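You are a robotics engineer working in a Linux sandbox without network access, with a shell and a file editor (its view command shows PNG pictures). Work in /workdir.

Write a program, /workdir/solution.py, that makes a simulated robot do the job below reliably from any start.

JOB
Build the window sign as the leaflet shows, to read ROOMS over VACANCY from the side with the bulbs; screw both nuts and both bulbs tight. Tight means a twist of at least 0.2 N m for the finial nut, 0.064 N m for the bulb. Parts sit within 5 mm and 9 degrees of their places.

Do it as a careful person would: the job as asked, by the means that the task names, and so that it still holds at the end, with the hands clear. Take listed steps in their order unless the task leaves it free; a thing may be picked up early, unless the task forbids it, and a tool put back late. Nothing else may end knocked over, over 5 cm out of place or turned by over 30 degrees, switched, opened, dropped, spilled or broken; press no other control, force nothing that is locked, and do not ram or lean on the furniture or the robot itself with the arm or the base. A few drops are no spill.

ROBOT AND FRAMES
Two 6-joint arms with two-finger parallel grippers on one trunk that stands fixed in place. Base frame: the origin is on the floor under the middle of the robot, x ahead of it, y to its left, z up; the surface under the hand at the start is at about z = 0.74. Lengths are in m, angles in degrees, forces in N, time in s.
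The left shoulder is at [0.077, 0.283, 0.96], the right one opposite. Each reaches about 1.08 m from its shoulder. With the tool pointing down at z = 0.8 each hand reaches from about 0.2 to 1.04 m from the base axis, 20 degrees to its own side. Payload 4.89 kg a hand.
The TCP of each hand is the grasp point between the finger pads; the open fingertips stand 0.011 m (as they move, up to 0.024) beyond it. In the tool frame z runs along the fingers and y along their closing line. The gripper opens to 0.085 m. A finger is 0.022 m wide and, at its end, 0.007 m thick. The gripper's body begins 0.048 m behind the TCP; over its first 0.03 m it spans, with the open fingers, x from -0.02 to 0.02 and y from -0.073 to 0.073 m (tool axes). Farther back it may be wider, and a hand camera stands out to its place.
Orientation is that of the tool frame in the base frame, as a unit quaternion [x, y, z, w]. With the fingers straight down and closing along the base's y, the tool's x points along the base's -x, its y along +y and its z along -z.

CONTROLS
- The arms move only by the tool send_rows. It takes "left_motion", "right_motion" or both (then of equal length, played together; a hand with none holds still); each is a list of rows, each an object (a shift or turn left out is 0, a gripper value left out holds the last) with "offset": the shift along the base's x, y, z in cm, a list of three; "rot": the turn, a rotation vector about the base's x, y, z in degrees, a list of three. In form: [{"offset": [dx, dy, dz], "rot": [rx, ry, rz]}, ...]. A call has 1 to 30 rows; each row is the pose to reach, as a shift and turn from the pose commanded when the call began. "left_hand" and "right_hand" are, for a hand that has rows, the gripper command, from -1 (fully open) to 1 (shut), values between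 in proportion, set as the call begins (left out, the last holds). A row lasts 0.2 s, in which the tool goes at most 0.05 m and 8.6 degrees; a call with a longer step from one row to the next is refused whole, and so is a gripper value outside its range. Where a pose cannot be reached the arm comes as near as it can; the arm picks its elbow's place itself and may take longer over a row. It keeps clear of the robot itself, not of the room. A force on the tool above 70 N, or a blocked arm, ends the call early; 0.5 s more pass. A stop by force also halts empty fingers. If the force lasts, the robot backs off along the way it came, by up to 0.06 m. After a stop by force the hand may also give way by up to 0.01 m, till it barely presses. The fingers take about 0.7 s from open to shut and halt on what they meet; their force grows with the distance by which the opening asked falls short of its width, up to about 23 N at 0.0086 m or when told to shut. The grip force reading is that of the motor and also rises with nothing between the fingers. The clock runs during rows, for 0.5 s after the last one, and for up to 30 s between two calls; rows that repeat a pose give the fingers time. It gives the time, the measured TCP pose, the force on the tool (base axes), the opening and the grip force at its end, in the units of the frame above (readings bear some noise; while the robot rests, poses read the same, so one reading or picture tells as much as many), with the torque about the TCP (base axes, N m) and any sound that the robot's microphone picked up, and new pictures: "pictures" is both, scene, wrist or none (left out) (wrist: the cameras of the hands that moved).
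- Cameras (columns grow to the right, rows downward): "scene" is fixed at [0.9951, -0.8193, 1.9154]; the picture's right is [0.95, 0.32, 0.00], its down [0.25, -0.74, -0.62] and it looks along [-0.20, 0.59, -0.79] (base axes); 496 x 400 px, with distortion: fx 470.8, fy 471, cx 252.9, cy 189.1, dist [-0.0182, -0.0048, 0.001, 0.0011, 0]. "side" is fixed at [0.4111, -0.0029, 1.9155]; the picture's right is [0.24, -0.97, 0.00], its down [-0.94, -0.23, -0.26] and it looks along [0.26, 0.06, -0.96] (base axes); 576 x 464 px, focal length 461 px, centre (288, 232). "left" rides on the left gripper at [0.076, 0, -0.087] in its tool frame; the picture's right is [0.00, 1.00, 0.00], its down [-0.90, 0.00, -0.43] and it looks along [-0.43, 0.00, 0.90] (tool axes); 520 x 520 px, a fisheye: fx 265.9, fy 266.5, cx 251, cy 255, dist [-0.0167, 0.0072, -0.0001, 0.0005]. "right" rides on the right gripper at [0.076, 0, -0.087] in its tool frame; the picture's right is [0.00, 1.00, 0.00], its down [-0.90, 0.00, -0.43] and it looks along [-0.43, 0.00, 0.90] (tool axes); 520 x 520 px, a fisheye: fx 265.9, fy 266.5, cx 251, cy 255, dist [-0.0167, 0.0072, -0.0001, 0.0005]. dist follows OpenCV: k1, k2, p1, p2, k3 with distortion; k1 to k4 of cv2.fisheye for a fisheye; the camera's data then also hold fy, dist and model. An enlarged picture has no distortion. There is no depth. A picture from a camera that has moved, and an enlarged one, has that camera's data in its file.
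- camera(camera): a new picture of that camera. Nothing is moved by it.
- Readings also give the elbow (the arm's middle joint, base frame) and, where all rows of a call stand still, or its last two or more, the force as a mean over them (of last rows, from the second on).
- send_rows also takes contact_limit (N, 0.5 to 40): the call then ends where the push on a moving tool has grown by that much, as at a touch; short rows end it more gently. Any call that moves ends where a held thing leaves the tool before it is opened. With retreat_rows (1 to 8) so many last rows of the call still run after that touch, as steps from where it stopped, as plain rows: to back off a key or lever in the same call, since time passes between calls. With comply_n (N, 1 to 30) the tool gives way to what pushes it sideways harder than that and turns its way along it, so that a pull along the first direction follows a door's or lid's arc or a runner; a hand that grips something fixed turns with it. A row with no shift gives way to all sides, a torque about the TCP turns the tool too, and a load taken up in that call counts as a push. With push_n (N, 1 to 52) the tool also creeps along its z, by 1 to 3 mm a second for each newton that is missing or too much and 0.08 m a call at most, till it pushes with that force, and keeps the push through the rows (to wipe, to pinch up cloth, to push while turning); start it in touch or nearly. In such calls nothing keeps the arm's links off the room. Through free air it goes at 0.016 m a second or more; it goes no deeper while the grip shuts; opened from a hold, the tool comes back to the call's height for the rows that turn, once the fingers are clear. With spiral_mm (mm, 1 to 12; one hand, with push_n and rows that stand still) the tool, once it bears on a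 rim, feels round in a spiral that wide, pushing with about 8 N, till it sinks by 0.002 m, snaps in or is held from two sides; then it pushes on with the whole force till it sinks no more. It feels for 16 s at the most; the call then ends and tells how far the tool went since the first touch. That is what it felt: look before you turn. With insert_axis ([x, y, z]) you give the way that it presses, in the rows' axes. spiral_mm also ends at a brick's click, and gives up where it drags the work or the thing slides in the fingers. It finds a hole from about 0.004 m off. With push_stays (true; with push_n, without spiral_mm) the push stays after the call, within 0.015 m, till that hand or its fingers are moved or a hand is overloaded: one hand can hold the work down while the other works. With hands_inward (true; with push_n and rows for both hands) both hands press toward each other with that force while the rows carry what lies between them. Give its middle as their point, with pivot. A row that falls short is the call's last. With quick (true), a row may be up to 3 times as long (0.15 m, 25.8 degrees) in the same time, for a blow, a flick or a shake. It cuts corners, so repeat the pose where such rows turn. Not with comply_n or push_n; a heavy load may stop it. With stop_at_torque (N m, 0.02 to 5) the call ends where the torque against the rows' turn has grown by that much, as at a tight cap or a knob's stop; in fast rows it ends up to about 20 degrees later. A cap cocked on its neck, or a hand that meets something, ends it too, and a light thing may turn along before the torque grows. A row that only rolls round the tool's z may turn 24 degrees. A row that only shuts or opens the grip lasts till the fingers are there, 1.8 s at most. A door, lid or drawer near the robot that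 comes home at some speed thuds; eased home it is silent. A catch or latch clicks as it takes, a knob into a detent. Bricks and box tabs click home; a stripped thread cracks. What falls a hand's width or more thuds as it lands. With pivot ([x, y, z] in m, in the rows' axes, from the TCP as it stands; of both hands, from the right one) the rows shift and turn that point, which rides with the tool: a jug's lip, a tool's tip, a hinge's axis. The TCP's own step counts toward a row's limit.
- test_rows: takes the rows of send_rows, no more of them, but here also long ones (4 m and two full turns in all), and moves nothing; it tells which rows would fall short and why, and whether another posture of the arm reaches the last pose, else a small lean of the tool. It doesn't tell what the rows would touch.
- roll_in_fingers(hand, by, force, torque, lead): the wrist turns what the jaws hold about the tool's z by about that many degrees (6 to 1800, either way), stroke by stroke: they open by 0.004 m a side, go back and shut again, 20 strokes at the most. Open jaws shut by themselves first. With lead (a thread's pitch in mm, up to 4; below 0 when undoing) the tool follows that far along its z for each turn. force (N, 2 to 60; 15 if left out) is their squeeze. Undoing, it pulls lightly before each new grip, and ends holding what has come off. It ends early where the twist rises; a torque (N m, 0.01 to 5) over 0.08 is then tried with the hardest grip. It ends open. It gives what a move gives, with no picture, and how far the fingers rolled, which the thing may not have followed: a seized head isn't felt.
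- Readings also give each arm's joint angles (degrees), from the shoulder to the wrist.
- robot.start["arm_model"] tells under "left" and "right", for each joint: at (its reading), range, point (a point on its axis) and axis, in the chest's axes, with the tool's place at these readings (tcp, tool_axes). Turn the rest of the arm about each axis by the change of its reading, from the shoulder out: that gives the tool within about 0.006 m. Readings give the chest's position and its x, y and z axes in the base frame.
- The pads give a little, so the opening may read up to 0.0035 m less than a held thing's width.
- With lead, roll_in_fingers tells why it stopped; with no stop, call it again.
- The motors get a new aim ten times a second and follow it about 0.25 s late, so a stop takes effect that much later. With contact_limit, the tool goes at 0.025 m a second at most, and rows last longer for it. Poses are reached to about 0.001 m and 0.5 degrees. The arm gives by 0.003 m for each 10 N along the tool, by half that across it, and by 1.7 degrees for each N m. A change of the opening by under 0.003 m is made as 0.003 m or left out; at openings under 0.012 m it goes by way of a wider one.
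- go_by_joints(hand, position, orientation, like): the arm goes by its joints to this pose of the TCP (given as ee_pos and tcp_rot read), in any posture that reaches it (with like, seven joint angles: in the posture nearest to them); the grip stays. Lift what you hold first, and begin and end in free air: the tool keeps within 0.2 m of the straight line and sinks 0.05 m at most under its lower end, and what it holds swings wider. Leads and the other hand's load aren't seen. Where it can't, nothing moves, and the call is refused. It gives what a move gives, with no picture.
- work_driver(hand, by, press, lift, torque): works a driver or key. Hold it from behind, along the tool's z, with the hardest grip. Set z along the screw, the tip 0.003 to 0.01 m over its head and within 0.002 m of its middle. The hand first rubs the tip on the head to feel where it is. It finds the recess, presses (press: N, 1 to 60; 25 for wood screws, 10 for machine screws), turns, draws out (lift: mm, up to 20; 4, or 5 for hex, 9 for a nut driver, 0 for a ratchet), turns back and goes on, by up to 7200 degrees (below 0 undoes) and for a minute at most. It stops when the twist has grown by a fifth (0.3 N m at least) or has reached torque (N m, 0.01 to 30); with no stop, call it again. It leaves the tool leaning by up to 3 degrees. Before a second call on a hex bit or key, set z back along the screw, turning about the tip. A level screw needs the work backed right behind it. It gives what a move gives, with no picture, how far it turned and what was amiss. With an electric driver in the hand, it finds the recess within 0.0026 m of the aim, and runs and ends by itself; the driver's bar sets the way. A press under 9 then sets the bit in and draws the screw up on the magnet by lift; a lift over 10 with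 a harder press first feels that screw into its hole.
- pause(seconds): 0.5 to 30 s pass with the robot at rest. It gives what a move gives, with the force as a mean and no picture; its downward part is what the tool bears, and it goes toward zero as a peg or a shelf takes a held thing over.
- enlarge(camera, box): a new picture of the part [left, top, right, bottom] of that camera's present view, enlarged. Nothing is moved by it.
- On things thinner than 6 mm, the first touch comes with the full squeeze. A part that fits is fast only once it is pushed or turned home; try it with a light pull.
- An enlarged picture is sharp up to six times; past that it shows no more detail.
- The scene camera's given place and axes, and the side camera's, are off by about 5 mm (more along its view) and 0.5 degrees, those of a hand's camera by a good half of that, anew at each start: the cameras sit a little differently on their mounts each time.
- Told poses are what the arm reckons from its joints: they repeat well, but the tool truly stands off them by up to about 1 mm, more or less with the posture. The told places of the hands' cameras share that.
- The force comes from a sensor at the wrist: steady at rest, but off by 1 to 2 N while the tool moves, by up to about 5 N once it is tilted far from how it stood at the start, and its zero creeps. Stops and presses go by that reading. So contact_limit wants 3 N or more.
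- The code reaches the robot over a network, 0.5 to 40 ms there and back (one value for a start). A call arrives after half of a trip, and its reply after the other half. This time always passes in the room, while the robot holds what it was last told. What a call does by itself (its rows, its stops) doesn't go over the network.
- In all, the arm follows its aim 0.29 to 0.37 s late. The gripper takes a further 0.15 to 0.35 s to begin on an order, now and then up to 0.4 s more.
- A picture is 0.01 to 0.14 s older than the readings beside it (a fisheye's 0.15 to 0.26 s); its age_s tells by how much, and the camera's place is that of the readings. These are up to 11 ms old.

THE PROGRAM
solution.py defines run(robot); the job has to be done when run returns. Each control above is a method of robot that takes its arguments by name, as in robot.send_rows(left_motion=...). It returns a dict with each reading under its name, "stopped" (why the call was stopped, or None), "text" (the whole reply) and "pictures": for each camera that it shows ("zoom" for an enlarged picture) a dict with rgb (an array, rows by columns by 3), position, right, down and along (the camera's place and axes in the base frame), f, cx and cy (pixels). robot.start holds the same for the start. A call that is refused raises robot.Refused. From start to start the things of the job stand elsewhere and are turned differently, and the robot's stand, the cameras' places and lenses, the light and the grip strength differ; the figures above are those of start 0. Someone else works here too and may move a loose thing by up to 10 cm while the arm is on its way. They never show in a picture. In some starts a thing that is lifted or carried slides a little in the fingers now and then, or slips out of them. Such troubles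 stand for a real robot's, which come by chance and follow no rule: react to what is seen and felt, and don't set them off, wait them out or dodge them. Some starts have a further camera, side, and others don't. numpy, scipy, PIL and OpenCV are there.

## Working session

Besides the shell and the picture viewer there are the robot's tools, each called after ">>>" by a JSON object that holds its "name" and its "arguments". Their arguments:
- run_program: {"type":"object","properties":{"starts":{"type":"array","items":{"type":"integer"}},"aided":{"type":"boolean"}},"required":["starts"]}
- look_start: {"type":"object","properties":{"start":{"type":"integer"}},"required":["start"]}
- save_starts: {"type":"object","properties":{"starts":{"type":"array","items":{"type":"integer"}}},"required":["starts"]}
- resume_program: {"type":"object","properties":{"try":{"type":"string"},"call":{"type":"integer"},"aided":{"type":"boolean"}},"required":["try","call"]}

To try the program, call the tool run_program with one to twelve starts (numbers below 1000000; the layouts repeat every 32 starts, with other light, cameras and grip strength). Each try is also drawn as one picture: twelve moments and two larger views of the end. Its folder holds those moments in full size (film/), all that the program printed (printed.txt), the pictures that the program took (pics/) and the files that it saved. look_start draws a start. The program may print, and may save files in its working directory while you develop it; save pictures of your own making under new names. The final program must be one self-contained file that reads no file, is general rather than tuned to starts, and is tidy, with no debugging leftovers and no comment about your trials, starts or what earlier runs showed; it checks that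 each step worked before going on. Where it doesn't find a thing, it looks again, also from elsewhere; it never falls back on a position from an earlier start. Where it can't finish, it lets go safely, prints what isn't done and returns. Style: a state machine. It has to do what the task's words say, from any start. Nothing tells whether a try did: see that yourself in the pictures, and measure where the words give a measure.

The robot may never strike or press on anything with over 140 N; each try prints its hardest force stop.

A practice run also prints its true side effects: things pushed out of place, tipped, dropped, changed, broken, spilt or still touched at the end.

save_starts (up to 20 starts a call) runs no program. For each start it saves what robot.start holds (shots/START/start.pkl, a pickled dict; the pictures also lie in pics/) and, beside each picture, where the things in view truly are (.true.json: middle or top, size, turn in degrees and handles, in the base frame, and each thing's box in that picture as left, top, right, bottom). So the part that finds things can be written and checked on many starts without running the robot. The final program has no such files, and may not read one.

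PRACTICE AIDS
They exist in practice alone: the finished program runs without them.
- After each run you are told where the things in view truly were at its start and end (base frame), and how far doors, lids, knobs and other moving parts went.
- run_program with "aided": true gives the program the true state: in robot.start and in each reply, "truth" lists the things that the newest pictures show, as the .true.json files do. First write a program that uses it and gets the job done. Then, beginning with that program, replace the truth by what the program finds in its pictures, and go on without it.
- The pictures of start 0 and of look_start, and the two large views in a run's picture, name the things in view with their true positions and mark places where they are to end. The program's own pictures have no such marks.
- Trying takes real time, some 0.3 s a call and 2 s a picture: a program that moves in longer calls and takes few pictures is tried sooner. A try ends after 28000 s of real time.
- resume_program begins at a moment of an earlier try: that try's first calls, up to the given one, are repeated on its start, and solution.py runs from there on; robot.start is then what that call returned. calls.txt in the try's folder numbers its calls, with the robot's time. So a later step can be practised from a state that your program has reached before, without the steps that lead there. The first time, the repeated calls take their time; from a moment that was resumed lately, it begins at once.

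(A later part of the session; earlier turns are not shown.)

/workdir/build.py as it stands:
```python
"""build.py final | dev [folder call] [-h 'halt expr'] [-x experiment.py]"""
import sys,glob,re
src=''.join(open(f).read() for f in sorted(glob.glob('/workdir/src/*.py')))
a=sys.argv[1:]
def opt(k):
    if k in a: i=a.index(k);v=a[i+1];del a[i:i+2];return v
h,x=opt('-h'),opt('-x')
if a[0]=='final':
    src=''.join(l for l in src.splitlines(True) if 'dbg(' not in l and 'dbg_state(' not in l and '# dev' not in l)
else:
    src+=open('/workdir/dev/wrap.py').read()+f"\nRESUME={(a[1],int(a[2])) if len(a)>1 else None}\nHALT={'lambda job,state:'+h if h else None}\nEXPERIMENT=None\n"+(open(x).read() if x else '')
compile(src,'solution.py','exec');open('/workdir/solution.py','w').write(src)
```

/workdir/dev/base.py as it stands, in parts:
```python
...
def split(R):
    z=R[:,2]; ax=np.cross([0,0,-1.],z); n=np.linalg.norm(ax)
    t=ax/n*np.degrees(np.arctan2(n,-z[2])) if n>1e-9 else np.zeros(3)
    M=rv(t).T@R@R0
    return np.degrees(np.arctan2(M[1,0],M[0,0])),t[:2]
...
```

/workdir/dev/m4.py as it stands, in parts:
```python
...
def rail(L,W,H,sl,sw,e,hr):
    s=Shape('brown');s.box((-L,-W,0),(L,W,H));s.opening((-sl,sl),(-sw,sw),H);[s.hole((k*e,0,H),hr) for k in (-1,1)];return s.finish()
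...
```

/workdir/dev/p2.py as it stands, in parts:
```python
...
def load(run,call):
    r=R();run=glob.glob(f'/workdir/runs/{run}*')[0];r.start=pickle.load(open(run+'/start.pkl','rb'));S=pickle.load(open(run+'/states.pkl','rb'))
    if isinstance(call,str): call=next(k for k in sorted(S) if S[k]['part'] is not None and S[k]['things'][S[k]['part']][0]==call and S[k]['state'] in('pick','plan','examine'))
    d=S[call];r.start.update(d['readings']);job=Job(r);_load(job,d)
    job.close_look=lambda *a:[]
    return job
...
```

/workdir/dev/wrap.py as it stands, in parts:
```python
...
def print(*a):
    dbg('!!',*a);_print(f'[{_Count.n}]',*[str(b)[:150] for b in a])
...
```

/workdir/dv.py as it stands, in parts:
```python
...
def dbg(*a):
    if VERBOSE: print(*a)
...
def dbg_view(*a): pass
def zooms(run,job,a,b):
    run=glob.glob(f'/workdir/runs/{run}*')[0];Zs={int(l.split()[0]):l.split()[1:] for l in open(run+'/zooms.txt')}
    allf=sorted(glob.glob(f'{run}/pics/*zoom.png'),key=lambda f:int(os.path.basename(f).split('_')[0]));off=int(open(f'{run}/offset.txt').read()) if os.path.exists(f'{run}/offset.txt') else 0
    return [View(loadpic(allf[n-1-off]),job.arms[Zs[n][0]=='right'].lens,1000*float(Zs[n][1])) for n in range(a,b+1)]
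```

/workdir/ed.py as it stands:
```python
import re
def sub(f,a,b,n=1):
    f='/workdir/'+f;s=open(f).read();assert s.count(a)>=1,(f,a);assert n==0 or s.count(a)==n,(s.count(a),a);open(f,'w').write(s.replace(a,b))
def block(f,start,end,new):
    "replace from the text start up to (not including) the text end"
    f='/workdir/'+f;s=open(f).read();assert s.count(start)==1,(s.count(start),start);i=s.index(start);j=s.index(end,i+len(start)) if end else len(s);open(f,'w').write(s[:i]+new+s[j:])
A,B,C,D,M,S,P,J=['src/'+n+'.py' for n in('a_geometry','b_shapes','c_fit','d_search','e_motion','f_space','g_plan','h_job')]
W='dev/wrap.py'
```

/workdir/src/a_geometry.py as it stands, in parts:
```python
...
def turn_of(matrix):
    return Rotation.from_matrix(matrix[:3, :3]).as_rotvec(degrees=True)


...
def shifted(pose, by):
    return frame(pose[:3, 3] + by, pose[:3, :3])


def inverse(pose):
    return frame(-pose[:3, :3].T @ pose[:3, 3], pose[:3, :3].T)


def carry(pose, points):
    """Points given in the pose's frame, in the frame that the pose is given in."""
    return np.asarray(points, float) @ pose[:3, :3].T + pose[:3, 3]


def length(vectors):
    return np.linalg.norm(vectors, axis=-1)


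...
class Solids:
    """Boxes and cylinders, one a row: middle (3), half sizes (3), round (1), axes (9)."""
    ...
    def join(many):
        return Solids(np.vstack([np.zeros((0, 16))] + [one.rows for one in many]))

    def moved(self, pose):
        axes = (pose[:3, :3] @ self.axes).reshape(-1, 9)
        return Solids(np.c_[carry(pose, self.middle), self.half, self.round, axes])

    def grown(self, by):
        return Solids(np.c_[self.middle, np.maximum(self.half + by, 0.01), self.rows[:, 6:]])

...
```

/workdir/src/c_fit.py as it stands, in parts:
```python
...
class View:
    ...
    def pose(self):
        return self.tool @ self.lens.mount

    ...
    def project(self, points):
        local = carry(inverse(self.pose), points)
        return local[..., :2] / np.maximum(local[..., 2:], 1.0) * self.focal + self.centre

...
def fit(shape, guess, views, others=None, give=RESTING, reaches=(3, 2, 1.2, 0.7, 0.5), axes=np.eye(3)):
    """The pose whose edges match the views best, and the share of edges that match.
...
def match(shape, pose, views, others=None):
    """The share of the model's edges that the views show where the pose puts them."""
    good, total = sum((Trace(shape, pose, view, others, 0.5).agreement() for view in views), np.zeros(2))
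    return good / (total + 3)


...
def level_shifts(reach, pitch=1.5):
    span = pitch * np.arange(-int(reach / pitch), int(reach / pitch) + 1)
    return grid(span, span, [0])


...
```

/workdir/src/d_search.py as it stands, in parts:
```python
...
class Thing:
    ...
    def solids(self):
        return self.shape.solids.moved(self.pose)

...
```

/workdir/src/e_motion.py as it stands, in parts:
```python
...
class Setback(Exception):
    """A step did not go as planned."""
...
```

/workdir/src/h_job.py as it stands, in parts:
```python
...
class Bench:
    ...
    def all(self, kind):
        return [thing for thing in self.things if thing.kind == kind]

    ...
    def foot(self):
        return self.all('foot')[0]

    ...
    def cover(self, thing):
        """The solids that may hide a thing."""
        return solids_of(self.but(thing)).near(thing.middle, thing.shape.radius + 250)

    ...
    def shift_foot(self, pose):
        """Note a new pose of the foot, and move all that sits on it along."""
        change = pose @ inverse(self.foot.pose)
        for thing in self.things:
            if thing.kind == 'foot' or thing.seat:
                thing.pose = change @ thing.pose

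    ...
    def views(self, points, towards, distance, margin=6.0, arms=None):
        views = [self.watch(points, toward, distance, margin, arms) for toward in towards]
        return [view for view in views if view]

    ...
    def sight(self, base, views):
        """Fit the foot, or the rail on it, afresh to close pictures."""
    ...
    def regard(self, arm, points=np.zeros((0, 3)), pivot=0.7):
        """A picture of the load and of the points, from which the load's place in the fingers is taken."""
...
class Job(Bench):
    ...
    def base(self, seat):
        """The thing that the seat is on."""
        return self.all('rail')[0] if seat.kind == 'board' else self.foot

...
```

View /tmp/a.png

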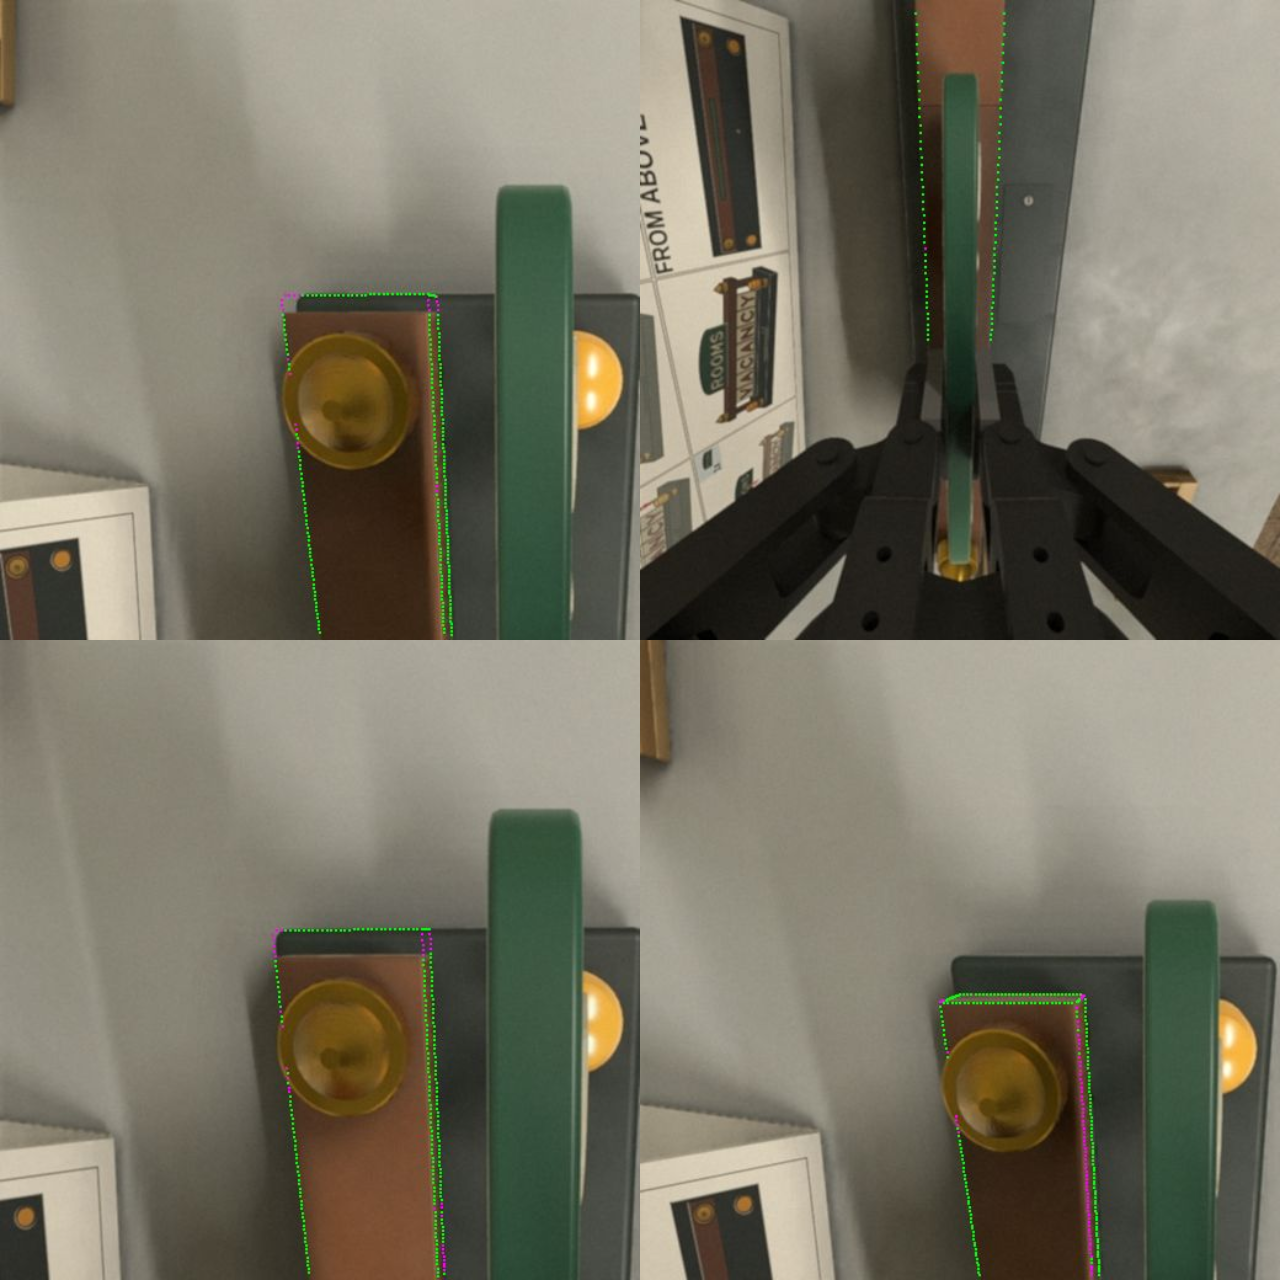

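```bash
cd /workdir && sed -n 1,30p src/c_fit.py; sed -n 118,186p src/c_fit.py; python - <<'E'
import glob,re
for d in sorted(glob.glob('runs/03[0178]_start*')):
    L=[l for l in open(d+'/log.txt').read().split('\n') if 'sight rail' in l]
    print(d[5:],' | '.join(re.sub(r'\s+sight rail ','',l) for l in L[:2]))
E
```

```text
# ---------------------------------------------------------------- pictures and edge fitting

CAMERA_LEAN = 25.5
CAMERA = frame((76.5, 0, -87), turn(-CAMERA_LEAN * Y) @ turn(90 * Z))

# Ranges of log(red / green), log(blue / green) and log(brightness), each counted from the grey of the table.
COLOURS = {'cream': [((-0.015, -0.26, -0.6), (0.085, -0.05, 2)), ((-0.06, -0.06, 0.24), (0.04, -0.012, 2)),
                     ((0.4, -0.3, -1.5), (2, 0.3, 0.3))],
           'red': [((0.3, -0.3, -2), (2, 0.3, 0.3))],
           'dark': [((-0.22, -0.25, -4), (-0.025, 0.1, -0.5))],
           'green': [((-0.9, -0.5, -2), (-0.11, -0.08, 0.3))],
           'brown': [((0.15, -0.45, -2), (0.5, 0.1, -0.1))],
           'wood': [((0.13, -0.52, -1.2), (0.27, -0.27, 0.4))],
           'brass': [((0.1, -2.5, -2.5), (0.42, -0.52, -0.35))],
           'orange': [((0.15, -2.5, -0.6), (0.42, -0.55, 0.5))],
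           'steel': [((-0.08, -0.06, -2), (0.04, 0.2, -0.5))],
           'ink': [((-1, -1, -4), (1, 1, -0.6))],
           'paper': [((-0.04, -0.06, -0.45), (0.04, 0.06, 2))]}


class Lens:
    """What is known of a hand camera: its place on the tool and the tint that it gives to the table."""

    def __init__(self):
        self.mount, self.cast = CAMERA, np.zeros(2)

    def learn_cast(self, views):
        tints = np.vstack([view.tints[::4, ::4].reshape(-1, 3) for view in views])
        tints = tints[tints[:, 2] > np.median(tints[:, 2]), :2]
        self.cast = np.median(tints, 0)
        slope = length(profile[:, 2:] - profile[:, :-2]) / self.grain
        before, here, after = slope[:, :-2], slope[:, 1:-1], slope[:, 2:]
        merit = np.sqrt(here) * np.exp(-0.7 * (steps[2:-2] / reach) ** 2) * (here >= before) * (here >= after)
        pick = np.arange(len(pixels)), merit.argmax(1)
        bend = np.minimum(before[pick] - 2 * here[pick] + after[pick], -1e-6)
        offset = steps[2:-2][pick[1]] + np.clip(0.5 * (before[pick] - after[pick]) / bend, -0.5, 0.5)
        return offset, here[pick] * (merit[pick] > 0)


class Trace:
    """Where the edges of a model lie in one picture, against where its pose puts them."""

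    def __init__(self, shape, pose, view, others, reach, most=500):
        points, along, weight, outward = shape.outline(carry(inverse(pose), view.eye))
        scale = view.scale(carry(pose, shape.middle))
        points, along = carry(pose, points), along @ pose[:3, :3].T
        keep = np.flatnonzero(view.inside(view.project(points)))
        keep = keep[::max(int(2.5 / scale), len(keep) // most + 1)]
        keep = keep[view.sees(points[keep], others)]
        self.points, self.weight = points[keep], weight[keep]
        self.limb = length(outward[keep]) > 0
        self.pixels = view.project(self.points)
        self.normals = unit(view.project(self.points + 0.1 * along[keep]) - self.pixels)[:, ::-1] * (1, -1)
        outside = view.project(self.points + outward[keep] @ pose[:3, :3].T)
        self.normals[dot(outside - self.pixels, self.normals) < 0] *= -1
        self.reach = max(reach * scale, 2.5)
        self.offset, contrast = view.find_edges(self.pixels, self.normals, self.reach)
        self.found = np.clip((contrast - 2.0) / 2.0, 0, 1)
        self.pull = np.stack([dot(view.project(self.points + 0.1 * axis) - self.pixels, self.normals) / 0.1
                              for axis in (X, Y, Z)], -1)
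        self.slack = max(1.2, 0.3 * scale)

    def motion(self, about):
        """Pixels along each normal for a shift (mm) and a turn (degrees) of the model about a point."""
        return np.c_[self.pull, np.radians(np.cross(self.points - about, self.pull))]

    def trust(self, misfit):
        """The weight of each edge point in a fit; it fades for those that are far off."""
        return self.weight * self.found / (1 + (misfit / (0.25 * self.reach)) ** 2) ** 2 / (4 * self.slack ** 2)

    def agreement(self):
        """The weight of the edges that lie where they should, and of all."""
        weight = self.weight * np.where(self.limb, 1.0, 0.5)
        return np.array([(weight * self.found * (np.abs(self.offset) < self.slack)).sum(), weight.sum()])


def solve_step(rows, traces, stiffness, drift):
    """One robust least-squares step against the traces, with springs toward the first guess."""
    step = np.zeros(len(drift))
    for strictness in (0.1, 0.4, 1, 1, 1):
        matrix, target = stiffness.copy(), -stiffness @ drift
        for motion, trace in zip(rows, traces):
            trust = trace.trust((trace.offset - motion @ step) * strictness)
            matrix += motion.T @ (trust[:, None] * motion)
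            target += motion.T @ (trust * trace.offset)
        step = np.linalg.solve(matrix, target)
    return step


def nudged(pose, step, about):
    """The pose after a shift and a turn about a point, given as six numbers."""
    return frame(about + step[:3]) @ frame(rot=turn(step[3:])) @ frame(-about) @ pose


# How far a guess may be off in each shift and turn: for a thing that rests level, and for one that lies any way.
RESTING = (30, 30, 0.2, 0.02, 0.02, 30)
FREE = (10, 10, 10, 10, 10, 10)


030_start104 [1.05 -1.59 -0.23] 0.01 0.93 | [0.06 -0.01 -0.19] -0.01 0.95
030_start105 [0.26 0.59 -0.25] 0.17 0.96 | [0.03 -0 -0.24] -0.00 0.97
030_start106 [-0.49 0.45 -0.26] 0.03 0.94 | [0.09 -0.01 -0.23] -0.01 0.95
030_start107 [0.11 0.94 -0.17] 0.05 0.85 | [-0.26 1.09 -0.09] -0.08 0.97
030_start108 [-0.69 0.27 -0.18] -0.02 0.98 | [0.02 -0 -0.15] 0.01 0.99
030_start109 [-0.25 -1.52 -0.21] 0.06 0.89 | [-0.08 -0.01 -0.21] 0.04 0.92
030_start96 [-1.6 2.02 -0.27] -0.05 0.94 | [-0.05 -0 -0.14] -0.03 0.96
030_start97 [0.89 -1.56 -0.26] 0.00 0.95 | [-0.3 -0.01 -0.06] 0.10 0.96
031_start130 [-0.36 -0.13 -0.21] -0.07 0.92 | [-0.18 0 -0.12] 0.07 0.95
031_start131 [-0.62 -0.37 -0.12] -0.15 0.86 | [0.11 -0.01 -0.07] -0.05 0.85
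031_start132 [-1.69 0.02 -0.2] 0.04 0.94 | [0.42 -0.02 -0.26] -0.13 0.97
031_start133 [0.06 1.19 -0.18] 0.10 0.93 | [0.19 -0 -0.22] -0.05 0.95
031_start134 [-0.46 -1.97 -0.17] 0.21 0.96 | [-0.12 0.01 -0.24] 0.06 0.97
031_start135 [0.65 0.03 -0.2] -0.24 0.91 | [-0.37 -0.01 -0.08] -0.13 0.94
031_start142 [-0.32 -3.48 -0.22] 0.03 0.89 | [-0.14 -0 -0.19] 0.05 0.91
031_start143 [0.7 0.29 -0.24] -0.18 0.95 | [-0.38 0.04 -0.14] -0.14 0.97
037_start192 [-0.97 2.58 -0.24] 0.05 0.89 | [-0.48 0.01 -0.13] -0.16 0.92
037_start193 [0.11 0.51 -0.23] 0.02 0.94 | [-0.55 0.01 -0.15] 0.18 0.97
037_start194 [0.01 -0.18 0.03] 0.09 0.92 | [-0.26 0.01 0.14] 0.07 0.94
037_start195 [0.88 0.27 -0.06] 0.00 0.90 | [-0.04 0 0.01] 0.02 0.90
037_start196 [1.45 -0.7 -0.02] 0.01 0.56 | [-2.55 0.06 -0.19] -0.09 0.96
037_start197 [-1.14 -0.16 -0.23] 0.06 0.97 | [0.07 -0.01 -0.26] -0.01 0.97
037_start198 [-0.83 0.06 -0.18] -0.07 0.93 | [0.06 -0.01 -0.17] -0.03 0.96
037_start199 [0.66 2.5 -0.3] -0.01 0.88 | [0.11 0.01 -0.23] 0.03 0.92
038_start200 [0.06 -2.52 -0.21] 0.07 0.90 | [-0.08 -0 -0.19] 0.04 0.93
038_start201 [0.03 -0.93 -0.02] -0.04 0.85 | [-0.1 0 0.02] 0.04 0.90
038_start202 [-0.62 -0.26 -0.21] 0.01 0.96 | [-0.03 -0 -0.18] 0.02 0.97
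038_start203 [1.18 0 -0.2] -0.02 0.91 | [0.05 0.04 -0.13] 0.01 0.94
038_start204 [-0.76 0.92 -0.16] -0.09 0.94 | [-0.47 0.04 -0.12] 0.12 0.82
038_start205 [-0.33 0.78 -0.23] -0.02 0.97 | [-0.38 0.01 -0.1] 0.12 0.98
038_start206 [0.05 0.71 -0.18] 0.01 0.97 | [-0.12 0 -0.16] 0.04 0.96
038_start207 [-1.55 0.42 -0.21] -0.07 0.81 | [0.25 0.95 -0.27] 0.05 0.97
```

```bash
cd /workdir && cat dev/p2.py | head -50; cat > dev/t7.py <<'E'
from p2 import *
import glob,os
k=int(sys.argv[1])
runs=sorted(os.path.basename(d) for d in glob.glob('/workdir/runs/03[0178]_start*'))[k::2]
for run in runs:
    S=pickle.load(open(f'/workdir/runs/{run}/states.pkl','rb'));calls=sorted(S)
    for a,b in zip(calls,calls[1:]):
        if S[a]['state']=='approach' and S[b]['state']=='insert':
            job=load(run,b)
            if job.seat.kind!='board': continue
            arm=job.arm;v=zooms(run,job,S[b]['pics'],S[b]['pics'])[0]
            v.hand=Solids.join([v.hand,arm.load.shape.solids.grown(1.5).moved(v.tool@arm.grasp)])
            old=job.base(job.seat).pose.copy()
            job=load(run,a);rail=job.base(job.seat);p0=rail.pose.copy();ax=p0[:3,:3];f0=job.foot.pose.copy()
            loc=lambda p:((p[:3,3]-p0[:3,3])@ax)[:2].round(1)
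            nut=min(job.all('nut'),key=lambda n:length(n.middle-v.eye))
            pn,an=fit(nut.shape,nut.pose,[v],job.cover(nut),(3,3,0.5,0.02,0.02,0.1),(2.5,1.5,1,0.7,0.5))
            dn=(pn[:3,3]-nut.pose[:3,3])*(1,1,0)
            G,R=(1,1,0.3,0.02,0.02,0.3),(1,0.7,0.5)
            r2,a2=fit(rail.shape,shifted(p0,dn),[v],job.cover(rail),G,R)
            try: job.sight(job.foot,[v])
            except Setback: pass
            af=match(job.foot.shape,job.foot.pose,[v],job.cover(job.foot))
            r3,a3=fit(rail.shape,rail.pose,[v],job.cover(rail),G,R)
            print(run,a,'old',loc(old),'| nut',loc(shifted(p0,dn)),round(an,2),loc(r2),round(a2,2),'| foot',loc(rail.pose),round(af,2),loc(r3),round(a3,2),flush=True)
            break
E
cd dev && (timeout 560 python t7.py 0 > /tmp/t70.txt 2>&1 & timeout 560 python t7.py 1 > /tmp/t71.txt 2>&1; wait); cat /tmp/t70.txt /tmp/t71.txt | grep -v "^  sight" | sort | cut -c1-170
```

```text
import sys;sys.path.insert(0,'/workdir')
from dv import *
import dv
src=open('/workdir/dev/wrap.py').read();exec(src[src.index('def _load'):src.index('_STATES={}')])
class R: pass
def load(run,call):
    r=R();run=glob.glob(f'/workdir/runs/{run}*')[0];r.start=pickle.load(open(run+'/start.pkl','rb'));S=pickle.load(open(run+'/states.pkl','rb'))
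    if isinstance(call,str): call=next(k for k in sorted(S) if S[k]['part'] is not None and S[k]['things'][S[k]['part']][0]==call and S[k]['state'] in('pick','plan','examine'))
    d=S[call];r.start.update(d['readings']);job=Job(r);_load(job,d)
    job.close_look=lambda *a:[]
    return job
def show(job):
    t=time.time()
    try: st=job.plan().__name__
    except Setback as e: st=str(e)
    m=job.move
    s=f'{st} {time.time()-t:.0f}s '
    if st=='pick': s+=f'{job.part.kind} {m.arm.name[0]} w{m.grip.width:.0f} c{m.cost:.0f} seat={job.seat} lean {length(yaw_and_lean(m.start@m.grip.tool)[1]):.0f}'+(f'>{length(yaw_and_lean(m.goal@m.grip.tool)[1]):.0f} tilt>{tilt_of(m.goal):.0f}' if m.goal is not None else ' across')
    return st,s
if __name__=='__main__':
    for k in PINCHES: t=time.time();print(k,len(grips(k)),round(time.time()-t,1),end='; ')
    print()
    job=load('024_start35',456);print(show(job)[1])
    rng=np.random.default_rng(int(sys.argv[2]))
    for kind in sys.argv[3:]:
        for rest in rests_of(kind)+([resting('tile',180*X)] if kind=='tile' else []):
            job=load(sys.argv[1],kind);part=job.part
            for _ in range(200):
                pose=frame((rng.uniform(520,950),rng.uniform(-450,450),0),turn(rng.uniform(0,360)*Z))@rest
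                if Space(job.but(part)).gap(part.shape.solids,pose)>0.5: break
            part.pose=pose;print(kind,turn_of(rest).round(),part.middle.round(),'gap',round(Space(job.but(part)).gap(part.shape.solids,pose)))
            for step in range(4):
                job.part=part;st,s=show(job);print('    ',s)
                if st!='pick' or job.seat: break
                job.part.pose=job.move.goal
030_start104 707 old [1.6 1.1] | nut [1.9 1.4] 0.93 [1.6 1.2] 0.92 | foot [2.  4.5] 0.85 [1.6 4.5] 0.78
030_start105 665 old [-0.6  0.2] | nut [0.  0.3] 0.96 [-0.6  0.1] 0.97 | foot [-0.  -0.1] 0.88 [-0.6  0.2] 0.95
030_start106 794 old [-0.4 -0.5] | nut [ 0.  -1.1] 0.87 [-0.4 -0.8] 0.93 | foot [0.2 0.5] 0.87 [-0.4  1. ] 0.61
030_start107 759 old [-0.9  0.2] | nut [-1.3 -0.1] 0.83 [-2. -0.] 0.96 | foot [-1.2  3. ] 0.78 [-1.9  3.1] 0.56
030_start108 774 old [-0.2 -0.7] | nut [ 0.4 -1.4] 0.97 [-0.2 -1. ] 0.99 | foot [ 0.5 -0.1] 0.81 [ 0.9 -0.5] 0.78
030_start109 709 old [ 1.5 -0.3] | nut [0.3 0.2] 0.93 [ 0.3 -0.2] 0.72 | foot [0.2 0.2] 0.82 [ 0.2 -0.2] 0.73
030_start96 695 old [-2.  -1.7] | nut [-1.1 -1.1] 0.89 [-0.9 -1.3] 0.74 | foot [-0.9 -1.3] 0.84 [-1.  -1.5] 0.71
030_start97 676 old [1.6 0.9] | nut [1.2 0.9] 0.86 [1.6 0.9] 0.95 | foot [ 0.9 -0.2] 0.74 [ 1.6 -0.3] 0.27
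031_start130 690 old [-0.1  0.4] | nut [0.3 0.1] 0.94 [-0.1  0.3] 0.92 | foot [ 0.2 -5.5] 0.76 [-0.2 -5.1] 0.24
031_start131 786 old [ 0.4 -0.6] | nut [ 0.9 -0.4] 0.86 [ 0.4 -0.6] 0.86 | foot [ 0.8 -0.7] 0.8 [ 0.4 -0.7] 0.87
031_start132 693 old [-0.  -1.7] | nut [ 0.4 -0.7] 0.95 [ 0.  -1.5] 0.94 | foot [0.3 2.5] 0.78 [0.1 1.9] 0.37
031_start133 713 old [-1.2  0.1] | nut [-1.  1.] 0.94 [-1.2  0.3] 0.94 | foot [-0.9  0.6] 0.78 [-1.2  0.2] 0.95
031_start134 677 old [ 2.  -0.4] | nut [ 1.3 -0.1] 0.93 [ 2.  -0.3] 0.95 | foot [ 1.1 -0.4] 0.86 [ 2.  -0.4] 0.94
031_start135 1085 old [-0.   0.7] | nut [-0.   0.9] 0.86 [-0.   0.7] 0.91 | foot [-0.1  0.5] 0.82 [-0.   0.6] 0.94
031_start142 854 old [ 3.5 -0.2] | nut [2.5 0.3] 0.89 [ 2.6 -0.1] 0.97 | foot [1.2 0.1] 0.8 [ 1.3 -0.1] 0.72
031_start143 886 old [-0.3  0.7] | nut [0.1 0.5] 0.83 [-0.2  0.7] 0.94 | foot [0.3 0.6] 0.81 [-0.2  0.7] 0.95
037_start192 720 old [-2.6 -1. ] | nut [-0.9 -0.5] 0.88 [-0.5 -1. ] 0.74 | foot [-0.8 -0.3] 0.75 [-0.6 -0.9] 0.74
037_start193 698 old [-0.5  0.1] | nut [-0.7 -0. ] 0.93 [-0.5  0.1] 0.94 | foot [-1.   0.1] 0.76 [-0.5  0.1] 0.95
037_start194 718 old [-0.2 -0. ] | nut [ 0.1 -0.4] 0.96 [-0.2 -0.1] 0.92 | foot [ 0.  -1.3] 0.82 [-0.2 -0.5] 0.92
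037_start195 760 old [-0.3  0.9] | nut [-0.9  0. ] 0.87 [-1.4  0.8] 0.9 | foot [-0.8 -0.1] 0.82 [-1.4  0.7] 0.9
037_start196 704 old [0.7 1.5] | nut [ 0.8 -1. ] 0.94 [ 0.6 -1.1] 0.94 | foot [0.9 0.5] 0.81 [0.7 1.2] 0.57
037_start197 788 old [ 0.2 -1.1] | nut [ 0.5 -0. ] 0.85 [ 0.2 -0.9] 0.97 | foot [0.4 2.9] 0.73 [0.2 1.8] 0.65
037_start198 744 old [-0.  -0.8] | nut [ 0.3 -0.3] 0.94 [-0.  -0.6] 0.87 | foot [ 0.2 -0.3] 0.85 [-0.  -0.6] 0.86
037_start199 721 old [-2.5  0.6] | nut [-0.9  0.1] 0.94 [-1.4  0.5] 0.96 | foot [-0.8  0.2] 0.85 [-1.4  0.6] 0.96
038_start200 728 old [2.5 0.1] | nut [-0.7  1.1] 0.94 [-1.   0.6] 0.95 | foot [-0.6  0.6] 0.82 [-1.   0.4] 0.97
038_start201 688 old [0.9 0.1] | nut [1.6 0.7] 0.88 [0.9 0.2] 0.85 | foot [ 0.  -0.2] 0.8 [0.9 0. ] 0.85
038_start202 834 old [ 0.3 -0.6] | nut [-0.5  0.4] 0.93 [ 0.3 -0.3] 0.95 | foot [-0.3  1.8] 0.82 [0.3 1.3] 0.7
038_start203 718 old [0.1 1.2] | nut [-0.8  0.9] 0.86 [0.  1.1] 0.91 | foot [-0.4  0.8] 0.79 [0.1 1.1] 0.96
038_start204 708 old [-0.9 -0.8] | nut [-0.7 -0.3] 0.95 [-0.9 -0.5] 0.83 | foot [-0.8 -0.3] 0.84 [-0.9 -0.6] 0.84
038_start205 827 old [-0.8 -0.3] | nut [-0.3  0.4] 0.93 [-0.8 -0. ] 0.97 | foot [-0.2  0.4] 0.76 [-0.8 -0.1] 0.97
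038_start206 720 old [-0.7  0. ] | nut [-0.1  0.4] 0.93 [-0.7  0.1] 0.91 | foot [-0.1  0.3] 0.83 [-0.7  0.1] 0.93
038_start207 731 old [-0.4 -1.5] | nut [-1.2 -0.7] 0.88 [-1.2 -0.5] 0.42 | foot [0.3 2.4] 0.71 [0.1 2.8] 0.24
```

```bash
cd /workdir && sed -n 32,112p src/c_fit.py
```

```text
            self.cast = np.median(tints[length(tints - self.cast) < within], 0)


class View:
    """An enlarged picture of a hand camera, which is a pinhole picture."""

    def __init__(self, picture, lens, width):
        self.rgb, self.lens, self.masks = np.asarray(picture['rgb']), lens, {}
        self.focal, self.centre = picture['f'], np.array([picture['cx'], picture['cy']]) - 0.5
        axes = Rotation.from_matrix(np.c_[picture['right'], picture['down'], picture['along']]).as_matrix()
        self.tool = frame(np.array(picture['position']) * 1000, axes) @ inverse(CAMERA)
        self.hand = Solids(hand_solids(round(width)).rows[:-1]).moved(self.tool).grown(1.0)
        red, green, blue = self.rgb.astype(np.float32).transpose(2, 0, 1)
        tones = np.dstack([(red + green + blue) / 3, 1.5 * (red - green), 1.5 * (blue - green)])
        self.tones = cv2.GaussianBlur(tones, (0, 0), 0.7)
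        self.size = np.array(self.rgb.shape[1::-1])
        self.grain = 0.7 * np.median(length(self.tones[::4, 2:] - self.tones[::4, :-2])) + 0.2

    @property
    def pose(self):
        return self.tool @ self.lens.mount

    @property
    def eye(self):
        return self.pose[:3, 3]

    def tints(self):
        red, green, blue = np.log(cv2.GaussianBlur(self.rgb.astype(np.float32), (0, 0), 1.0) + 4).transpose(2, 0, 1)
        return np.dstack([red - green, blue - green, (red + green + blue) / 3])

    def grey(self):
        """The tints of the table in this picture; the usual exposure stands in where it shows little table."""
        tints = self.tints[::4, ::4].reshape(-1, 3)
        table = tints[(length(tints[:, :2] - self.lens.cast) < 0.025) & (tints[:, 2] > 4.6), 2]
        return np.r_[self.lens.cast, np.median(np.r_[table, np.full(300, 5.15)])]

    def edge_field(self):
        """The direction of the edge at each pixel as a doubled angle, fading where there is none."""
        dx, dy = (cv2.Sobel(self.tones, -1, *order, scale=0.25 / self.grain) for order in ((1, 0), (0, 1)))
        xx, yy, xy = dot(dx, dx), dot(dy, dy), dot(dx, dy)
        field = np.dstack([xx - yy, 2 * xy]) / (xx + yy + 40)[..., None]
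        return cv2.GaussianBlur(field.astype(np.float32), (0, 0), 0.8)

    def shows(self, colour, pixels):
        """1 for the pixels that have the colour and 0 for the others."""
        if colour not in self.masks:
            ranges = [cv2.inRange(self.tints, low + self.grey, high + self.grey) for low, high in COLOURS[colour]]
            self.masks[colour] = np.max(ranges, 0)
        return self.sample(self.masks[colour], pixels) / 255

    def depth(self, points):
        return (points - self.eye) @ self.pose[:3, 2]

    def project(self, points):
        local = carry(inverse(self.pose), points)
        return local[..., :2] / np.maximum(local[..., 2:], 1.0) * self.focal + self.centre

    def inside(self, pixels, margin=3):
        return ((pixels >= margin) & (pixels < self.size - 1 - margin)).all(-1)

    def sees(self, points, others=None, margin=3):
        """Which points are in the picture and hidden neither by the hand nor by the other solids."""
        seen = self.inside(self.project(points), margin)
        cover = self.hand if others is None else Solids.join([self.hand, others])
        seen[seen] = ~cover.hide(points[seen], self.eye)
        return seen

    def scale(self, point):
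        """Pixels to a millimetre at this point."""
        return self.focal / max(self.depth(point), 20.0)

    @staticmethod
    def sample(image, pixels):
        flat = np.clip(pixels, -1, 4000).astype(np.float32).reshape(-1, 2)
        padded = np.pad(flat, ((0, 256 - len(flat) % 256), (0, 0))).reshape(-1, 256, 2)
        values = cv2.remap(image, padded, None, cv2.INTER_LINEAR, borderMode=cv2.BORDER_REPLICATE)
        return values.reshape((-1,) + image.shape[2:])[:len(flat)].reshape(pixels.shape[:-1] + image.shape[2:])
```

```bash
cd /workdir && python - <<'E'
from ed import *
block(J,"    def sight(self, base, views):","    def regard(self, arm,",'''    def relocate(self, thing, views, shifts, reaches=(1.5, 1, 0.7, 0.5)):
        """The pose of a level thing, fitted from starts that are shifted so; the nearer, the more it is believed."""
        shape, others, fits = thing.shape, self.cover(thing), []
        for shift in sorted(shifts, key=length):
            guess = shifted(thing.pose, shift)
            fits.append(fit(shape, guess, views, others, (2, 2, 0.5, 0.02, 0.02, 0.3), reaches))
            if fits[-1][1] > 0.8:
                break
        pose, agreement = max(fits, key=lambda one: one[1] - 0.015 * length(carry(one[0], shape.middle) - thing.middle))
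        dbg('  sight', thing.kind, carry(pose, shape.middle) - thing.middle, turn_of(pose @ inverse(thing.pose))[2], agreement, pose[2, 3])
        dbg_view('sight', views[-1], shape, pose, others)  # dev
        if agreement < 0.45:
            raise Setback(f'the {thing.kind} is not where it was')
        return pose

    def sight(self, base, views):
        """Fit the foot afresh to close pictures, or the rail; that by way of a nut, as its end is like the foot's."""
        around = level_shifts(7.5, 2.5)
        if base.kind == 'foot':
            self.shift_foot(self.relocate(base, views, around))
        else:
            nut = min(self.all('nut'), key=lambda nut: length(views[0].project(nut.middle) - views[0].size / 2))
            shift = (self.relocate(nut, views[:1], around) - nut.pose)[:3, 3]
            self.shift_foot(shifted(self.foot.pose, shift * (1, 1, 0)))
            base.pose = self.relocate(base, views, np.outer(np.arange(-2, 3), base.pose[:3, 1]), (1, 0.7, 0.5))

''')
E
sed -n 236,270p src/h_job.py | cut -c1-125 | head -8; python build.py dev; cat > dev/t7.py <<'E'
from p2 import *
import glob,os
k=int(sys.argv[1]);rng=np.random.default_rng(k)
runs=sorted(os.path.basename(d) for d in glob.glob('/workdir/runs/03[0178]_start*'))[k::2]
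for run in runs:
    S=pickle.load(open(f'/workdir/runs/{run}/states.pkl','rb'));calls=sorted(S)
    for a,b in zip(calls,calls[1:]):
        if S[a]['state']=='approach' and S[b]['state']=='insert':
            job=load(run,b)
            if job.seat.kind!='board': continue
            arm=job.arm;v=zooms(run,job,S[b]['pics'],S[b]['pics'])[0]
            v.hand=Solids.join([v.hand,arm.load.shape.solids.grown(1.5).moved(v.tool@arm.grasp)])
            old=job.base(job.seat).pose.copy();out=[]
            for d in (0*X,np.r_[rng.uniform(-5,5,2),0]):
                job=load(run,a);rail=job.base(job.seat);p0=rail.pose.copy();ax=p0[:3,:3];z=job.foot.pose[2,3]
                loc=lambda p:((p[:3,3]-p0[:3,3])@ax)[:2].round(1)
                job.shift_foot(shifted(job.foot.pose,d))
                try: job.sight(rail,[v])
                except Setback as e: print(e)
                out+=[loc(rail.pose),round(match(rail.shape,rail.pose,[v],job.cover(rail)),2)]
            print(run,a,'old',loc(old),'new',*out,'foot z',z.round(1),'rail z',p0[2,3].round(1),flush=True)
            break
E
cd dev && (timeout 560 python t7.py 0 > /tmp/t70.txt 2>&1 & timeout 560 python t7.py 1 > /tmp/t71.txt 2>&1; wait); cat /tmp/t70.txt /tmp/t71.txt | grep -v "^  sight" | sort | cut -c1-170
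```

```text
            raise Setback(f'the hand cannot look at the {base.kind}')
        return best[1:]

    def relocate(self, thing, views, shifts, reaches=(1.5, 1, 0.7, 0.5)):
        """The pose of a level thing, fitted from starts that are shifted so; the nearer, the more it is believed."""
        shape, others, fits = thing.shape, self.cover(thing), []
        for shift in sorted(shifts, key=length):
            guess = shifted(thing.pose, shift)
030_start104 707 old [1.6 1.1] new [1.6 1.1] 0.97 [1.6 1.2] 0.97 foot z 739.2 rail z 833.2
030_start105 665 old [-0.6  0.2] new [-0.6  0.1] 0.98 [-0.6  0.1] 0.98 foot z 739.3 rail z 833.2
030_start106 794 old [-0.4 -0.5] new [-0.4 -0.7] 0.93 [-0.4 -0.7] 0.93 foot z 738.9 rail z 832.9
030_start107 759 old [-0.9  0.2] new [-2.  0.] 0.96 [-2.  0.] 0.96 foot z 738.8 rail z 832.8
030_start108 774 old [-0.2 -0.7] new [-0.2 -0.9] 0.98 [-0.2 -0.9] 0.98 foot z 739.9 rail z 833.9
030_start109 709 old [ 1.5 -0.3] new [ 1.1 -0.4] 0.84 [ 1.1 -0.4] 0.84 foot z 739.3 rail z 833.3
030_start96 695 old [-2.  -1.7] new [-0.9 -1.6] 0.73 [-0.9 -1.4] 0.73 foot z 739.4 rail z 833.4
030_start97 676 old [1.6 0.9] new [1.6 0.9] 0.96 [1.6 0.9] 0.96 foot z 739.4 rail z 833.4
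031_start130 690 old [-0.1  0.4] new [-0.1  0.4] 0.92 [-0.1  0.4] 0.92 foot z 739.5 rail z 833.5
031_start131 786 old [ 0.4 -0.6] new [ 0.4 -0.6] 0.86 [ 0.4 -0.6] 0.86 foot z 739.7 rail z 833.7
031_start132 693 old [-0.  -1.7] new [ 0.  -1.6] 0.94 [ 0.  -1.6] 0.94 foot z 739.3 rail z 833.3
031_start133 713 old [-1.2  0.1] new [-1.2  0.1] 0.95 [-1.2  0.1] 0.95 foot z 739.2 rail z 833.2
031_start134 677 old [ 2.  -0.4] new [ 2.  -0.4] 0.96 [ 2.  -0.4] 0.96 foot z 739.3 rail z 833.3
031_start135 1085 old [-0.   0.7] new [-0.   0.6] 0.95 [-0.   0.6] 0.95 foot z 738.7 rail z 832.7
031_start142 854 old [ 3.5 -0.2] new [ 2.6 -0.2] 0.98 [ 2.6 -0.2] 0.98 foot z 739.3 rail z 833.3
031_start143 886 old [-0.3  0.7] new [-0.3  0.8] 0.95 [-0.3  0.8] 0.95 foot z 738.8 rail z 832.8
037_start192 720 old [-2.6 -1. ] new [-1.6 -1.2] 0.95 [-1.6 -1.2] 0.95 foot z 739.8 rail z 833.8
037_start193 698 old [-0.5  0.1] new [-0.5  0.1] 0.94 [-0.5  0.1] 0.94 foot z 739.4 rail z 833.4
037_start194 718 old [-0.2 -0. ] new [-0.2 -0.1] 0.93 [-0.2 -0.1] 0.93 foot z 739.3 rail z 833.3
037_start195 760 old [-0.3  0.9] new [-1.4  0.9] 0.9 [-1.4  0.9] 0.9 foot z 739.4 rail z 833.4
037_start196 704 old [0.7 1.5] new [ 0.6 -1.1] 0.93 [ 0.6 -1.1] 0.93 foot z 739.3 rail z 833.3
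037_start197 788 old [ 0.2 -1.1] new [ 0.2 -1.1] 0.97 [ 0.2 -1.1] 0.97 foot z 739.3 rail z 833.3
037_start198 744 old [-0.  -0.8] new [-0.  -0.9] 0.93 [-0.  -0.9] 0.93 foot z 739.6 rail z 833.6
037_start199 721 old [-2.5  0.6] new [-1.4  0.6] 0.96 [-1.4  0.6] 0.96 foot z 739.1 rail z 833.1
038_start200 728 old [2.5 0.1] new [-1.   0.4] 0.97 [-1.   0.4] 0.97 foot z 739.8 rail z 833.8
038_start201 688 old [0.9 0.1] new [0.9 0.1] 0.85 [0.9 0.1] 0.85 foot z 739.6 rail z 833.6
038_start202 834 old [ 0.3 -0.6] new [ 0.3 -0.6] 0.97 [ 0.3 -0.6] 0.97 foot z 739.2 rail z 833.2
038_start203 718 old [0.1 1.2] new [0.  1.3] 0.95 [0.  1.3] 0.95 foot z 739.0 rail z 833.0
038_start204 708 old [-0.9 -0.8] new [-0.9 -0.9] 0.92 [-0.9 -0.9] 0.92 foot z 739.5 rail z 833.5
038_start205 827 old [-0.8 -0.3] new [-0.8 -0.3] 0.98 [-0.8 -0.3] 0.98 foot z 739.3 rail z 833.3
038_start206 720 old [-0.7  0. ] new [-0.7  0.1] 0.97 [-0.7  0.1] 0.97 foot z 739.3 rail z 833.3
038_start207 731 old [-0.4 -1.5] new [-1.3 -1.6] 0.95 [-1.3 -1.6] 0.95 foot z 739.5 rail z 833.5
```

```bash
cd /workdir && python build.py dev 038_start200 720 && tail -3 solution.py
```

```text
RESUME=('038_start200', 720)
HALT=None
EXPERIMENT=None
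```

>>> {"name": "resume_program", "arguments": {"try": "038_start200", "call": 720}}

```text
start 200: the program ran to its end; ended at 1934 s after 43 calls; force stops 0; side effects: none; picture: runs/039_start200/film.png
truly, at the start (base frame, m): sign foot middle [0.808, -0.136, 0.803], turned -91.0 degrees; letter v tile middle [0.604, -0.077, 0.772], turned -118.0 degrees; letter a tile middle [0.679, 0.303, 0.772], turned -75.0 degrees; letter c tile middle [0.689, 0.194, 0.772], turned -10.0 degrees; letter a tile middle [0.865, 0.294, 0.772], turned -79.0 degrees; letter n tile middle [0.535, 0.307, 0.772], turned -7.0 degrees; letter c tile middle [0.896, 0.193, 0.772], turned 67.0 degrees; letter y tile middle [0.662, 0.409, 0.772], turned 16.0 degrees; top rail middle [0.539, -0.123, 0.75], turned -93.0 degrees; rooms board middle [0.94, -0.5, 0.786], turned -106.0 degrees; pillar middle [0.598, -0.161, 0.773], turned -177.0 degrees; pillar middle [0.596, -0.359, 0.773], turned 115.0 degrees; finial nut middle [0.655, -0.629, 0.754], turned 47.0 degrees; bulb middle [0.694, -0.322, 0.752], turned -38.0 degrees; finial nut middle [0.518, -0.359, 0.754], turned -6.0 degrees; bulb middle [0.823, -0.453, 0.752], turned -147.0 degrees
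truly, at the end (base frame, m): sign foot middle [0.807, -0.136, 0.803], turned -91.0 degrees; letter v tile middle [0.828, -0.001, 0.8], turned -91.0 degrees; letter a tile middle [0.828, -0.047, 0.8], turned -91.0 degrees; letter c tile middle [0.824, -0.227, 0.8], turned -91.0 degrees; letter a tile middle [0.826, -0.136, 0.8], turned -91.0 degrees; letter n tile middle [0.826, -0.182, 0.8], turned -91.0 degrees; letter c tile middle [0.826, -0.092, 0.8], turned -91.0 degrees; letter y tile middle [0.824, -0.272, 0.8], turned -91.0 degrees; top rail middle [0.826, -0.136, 0.844], turned -91.0 degrees; rooms board middle [0.826, -0.136, 0.883], turned -91.0 degrees; pillar middle [0.83, 0.046, 0.801], turned 129.0 degrees; pillar middle [0.823, -0.319, 0.801], turned 40.0 degrees; finial nut middle [0.83, 0.046, 0.868], turned -34.0 degrees; bulb middle [0.771, -0.317, 0.794], turned -76.0 degrees; finial nut middle [0.823, -0.318, 0.868], turned -24.0 degrees; bulb middle [0.778, 0.047, 0.794], turned 170.0 degrees
[763] done []
real 1102 calls 763 pics 226
```

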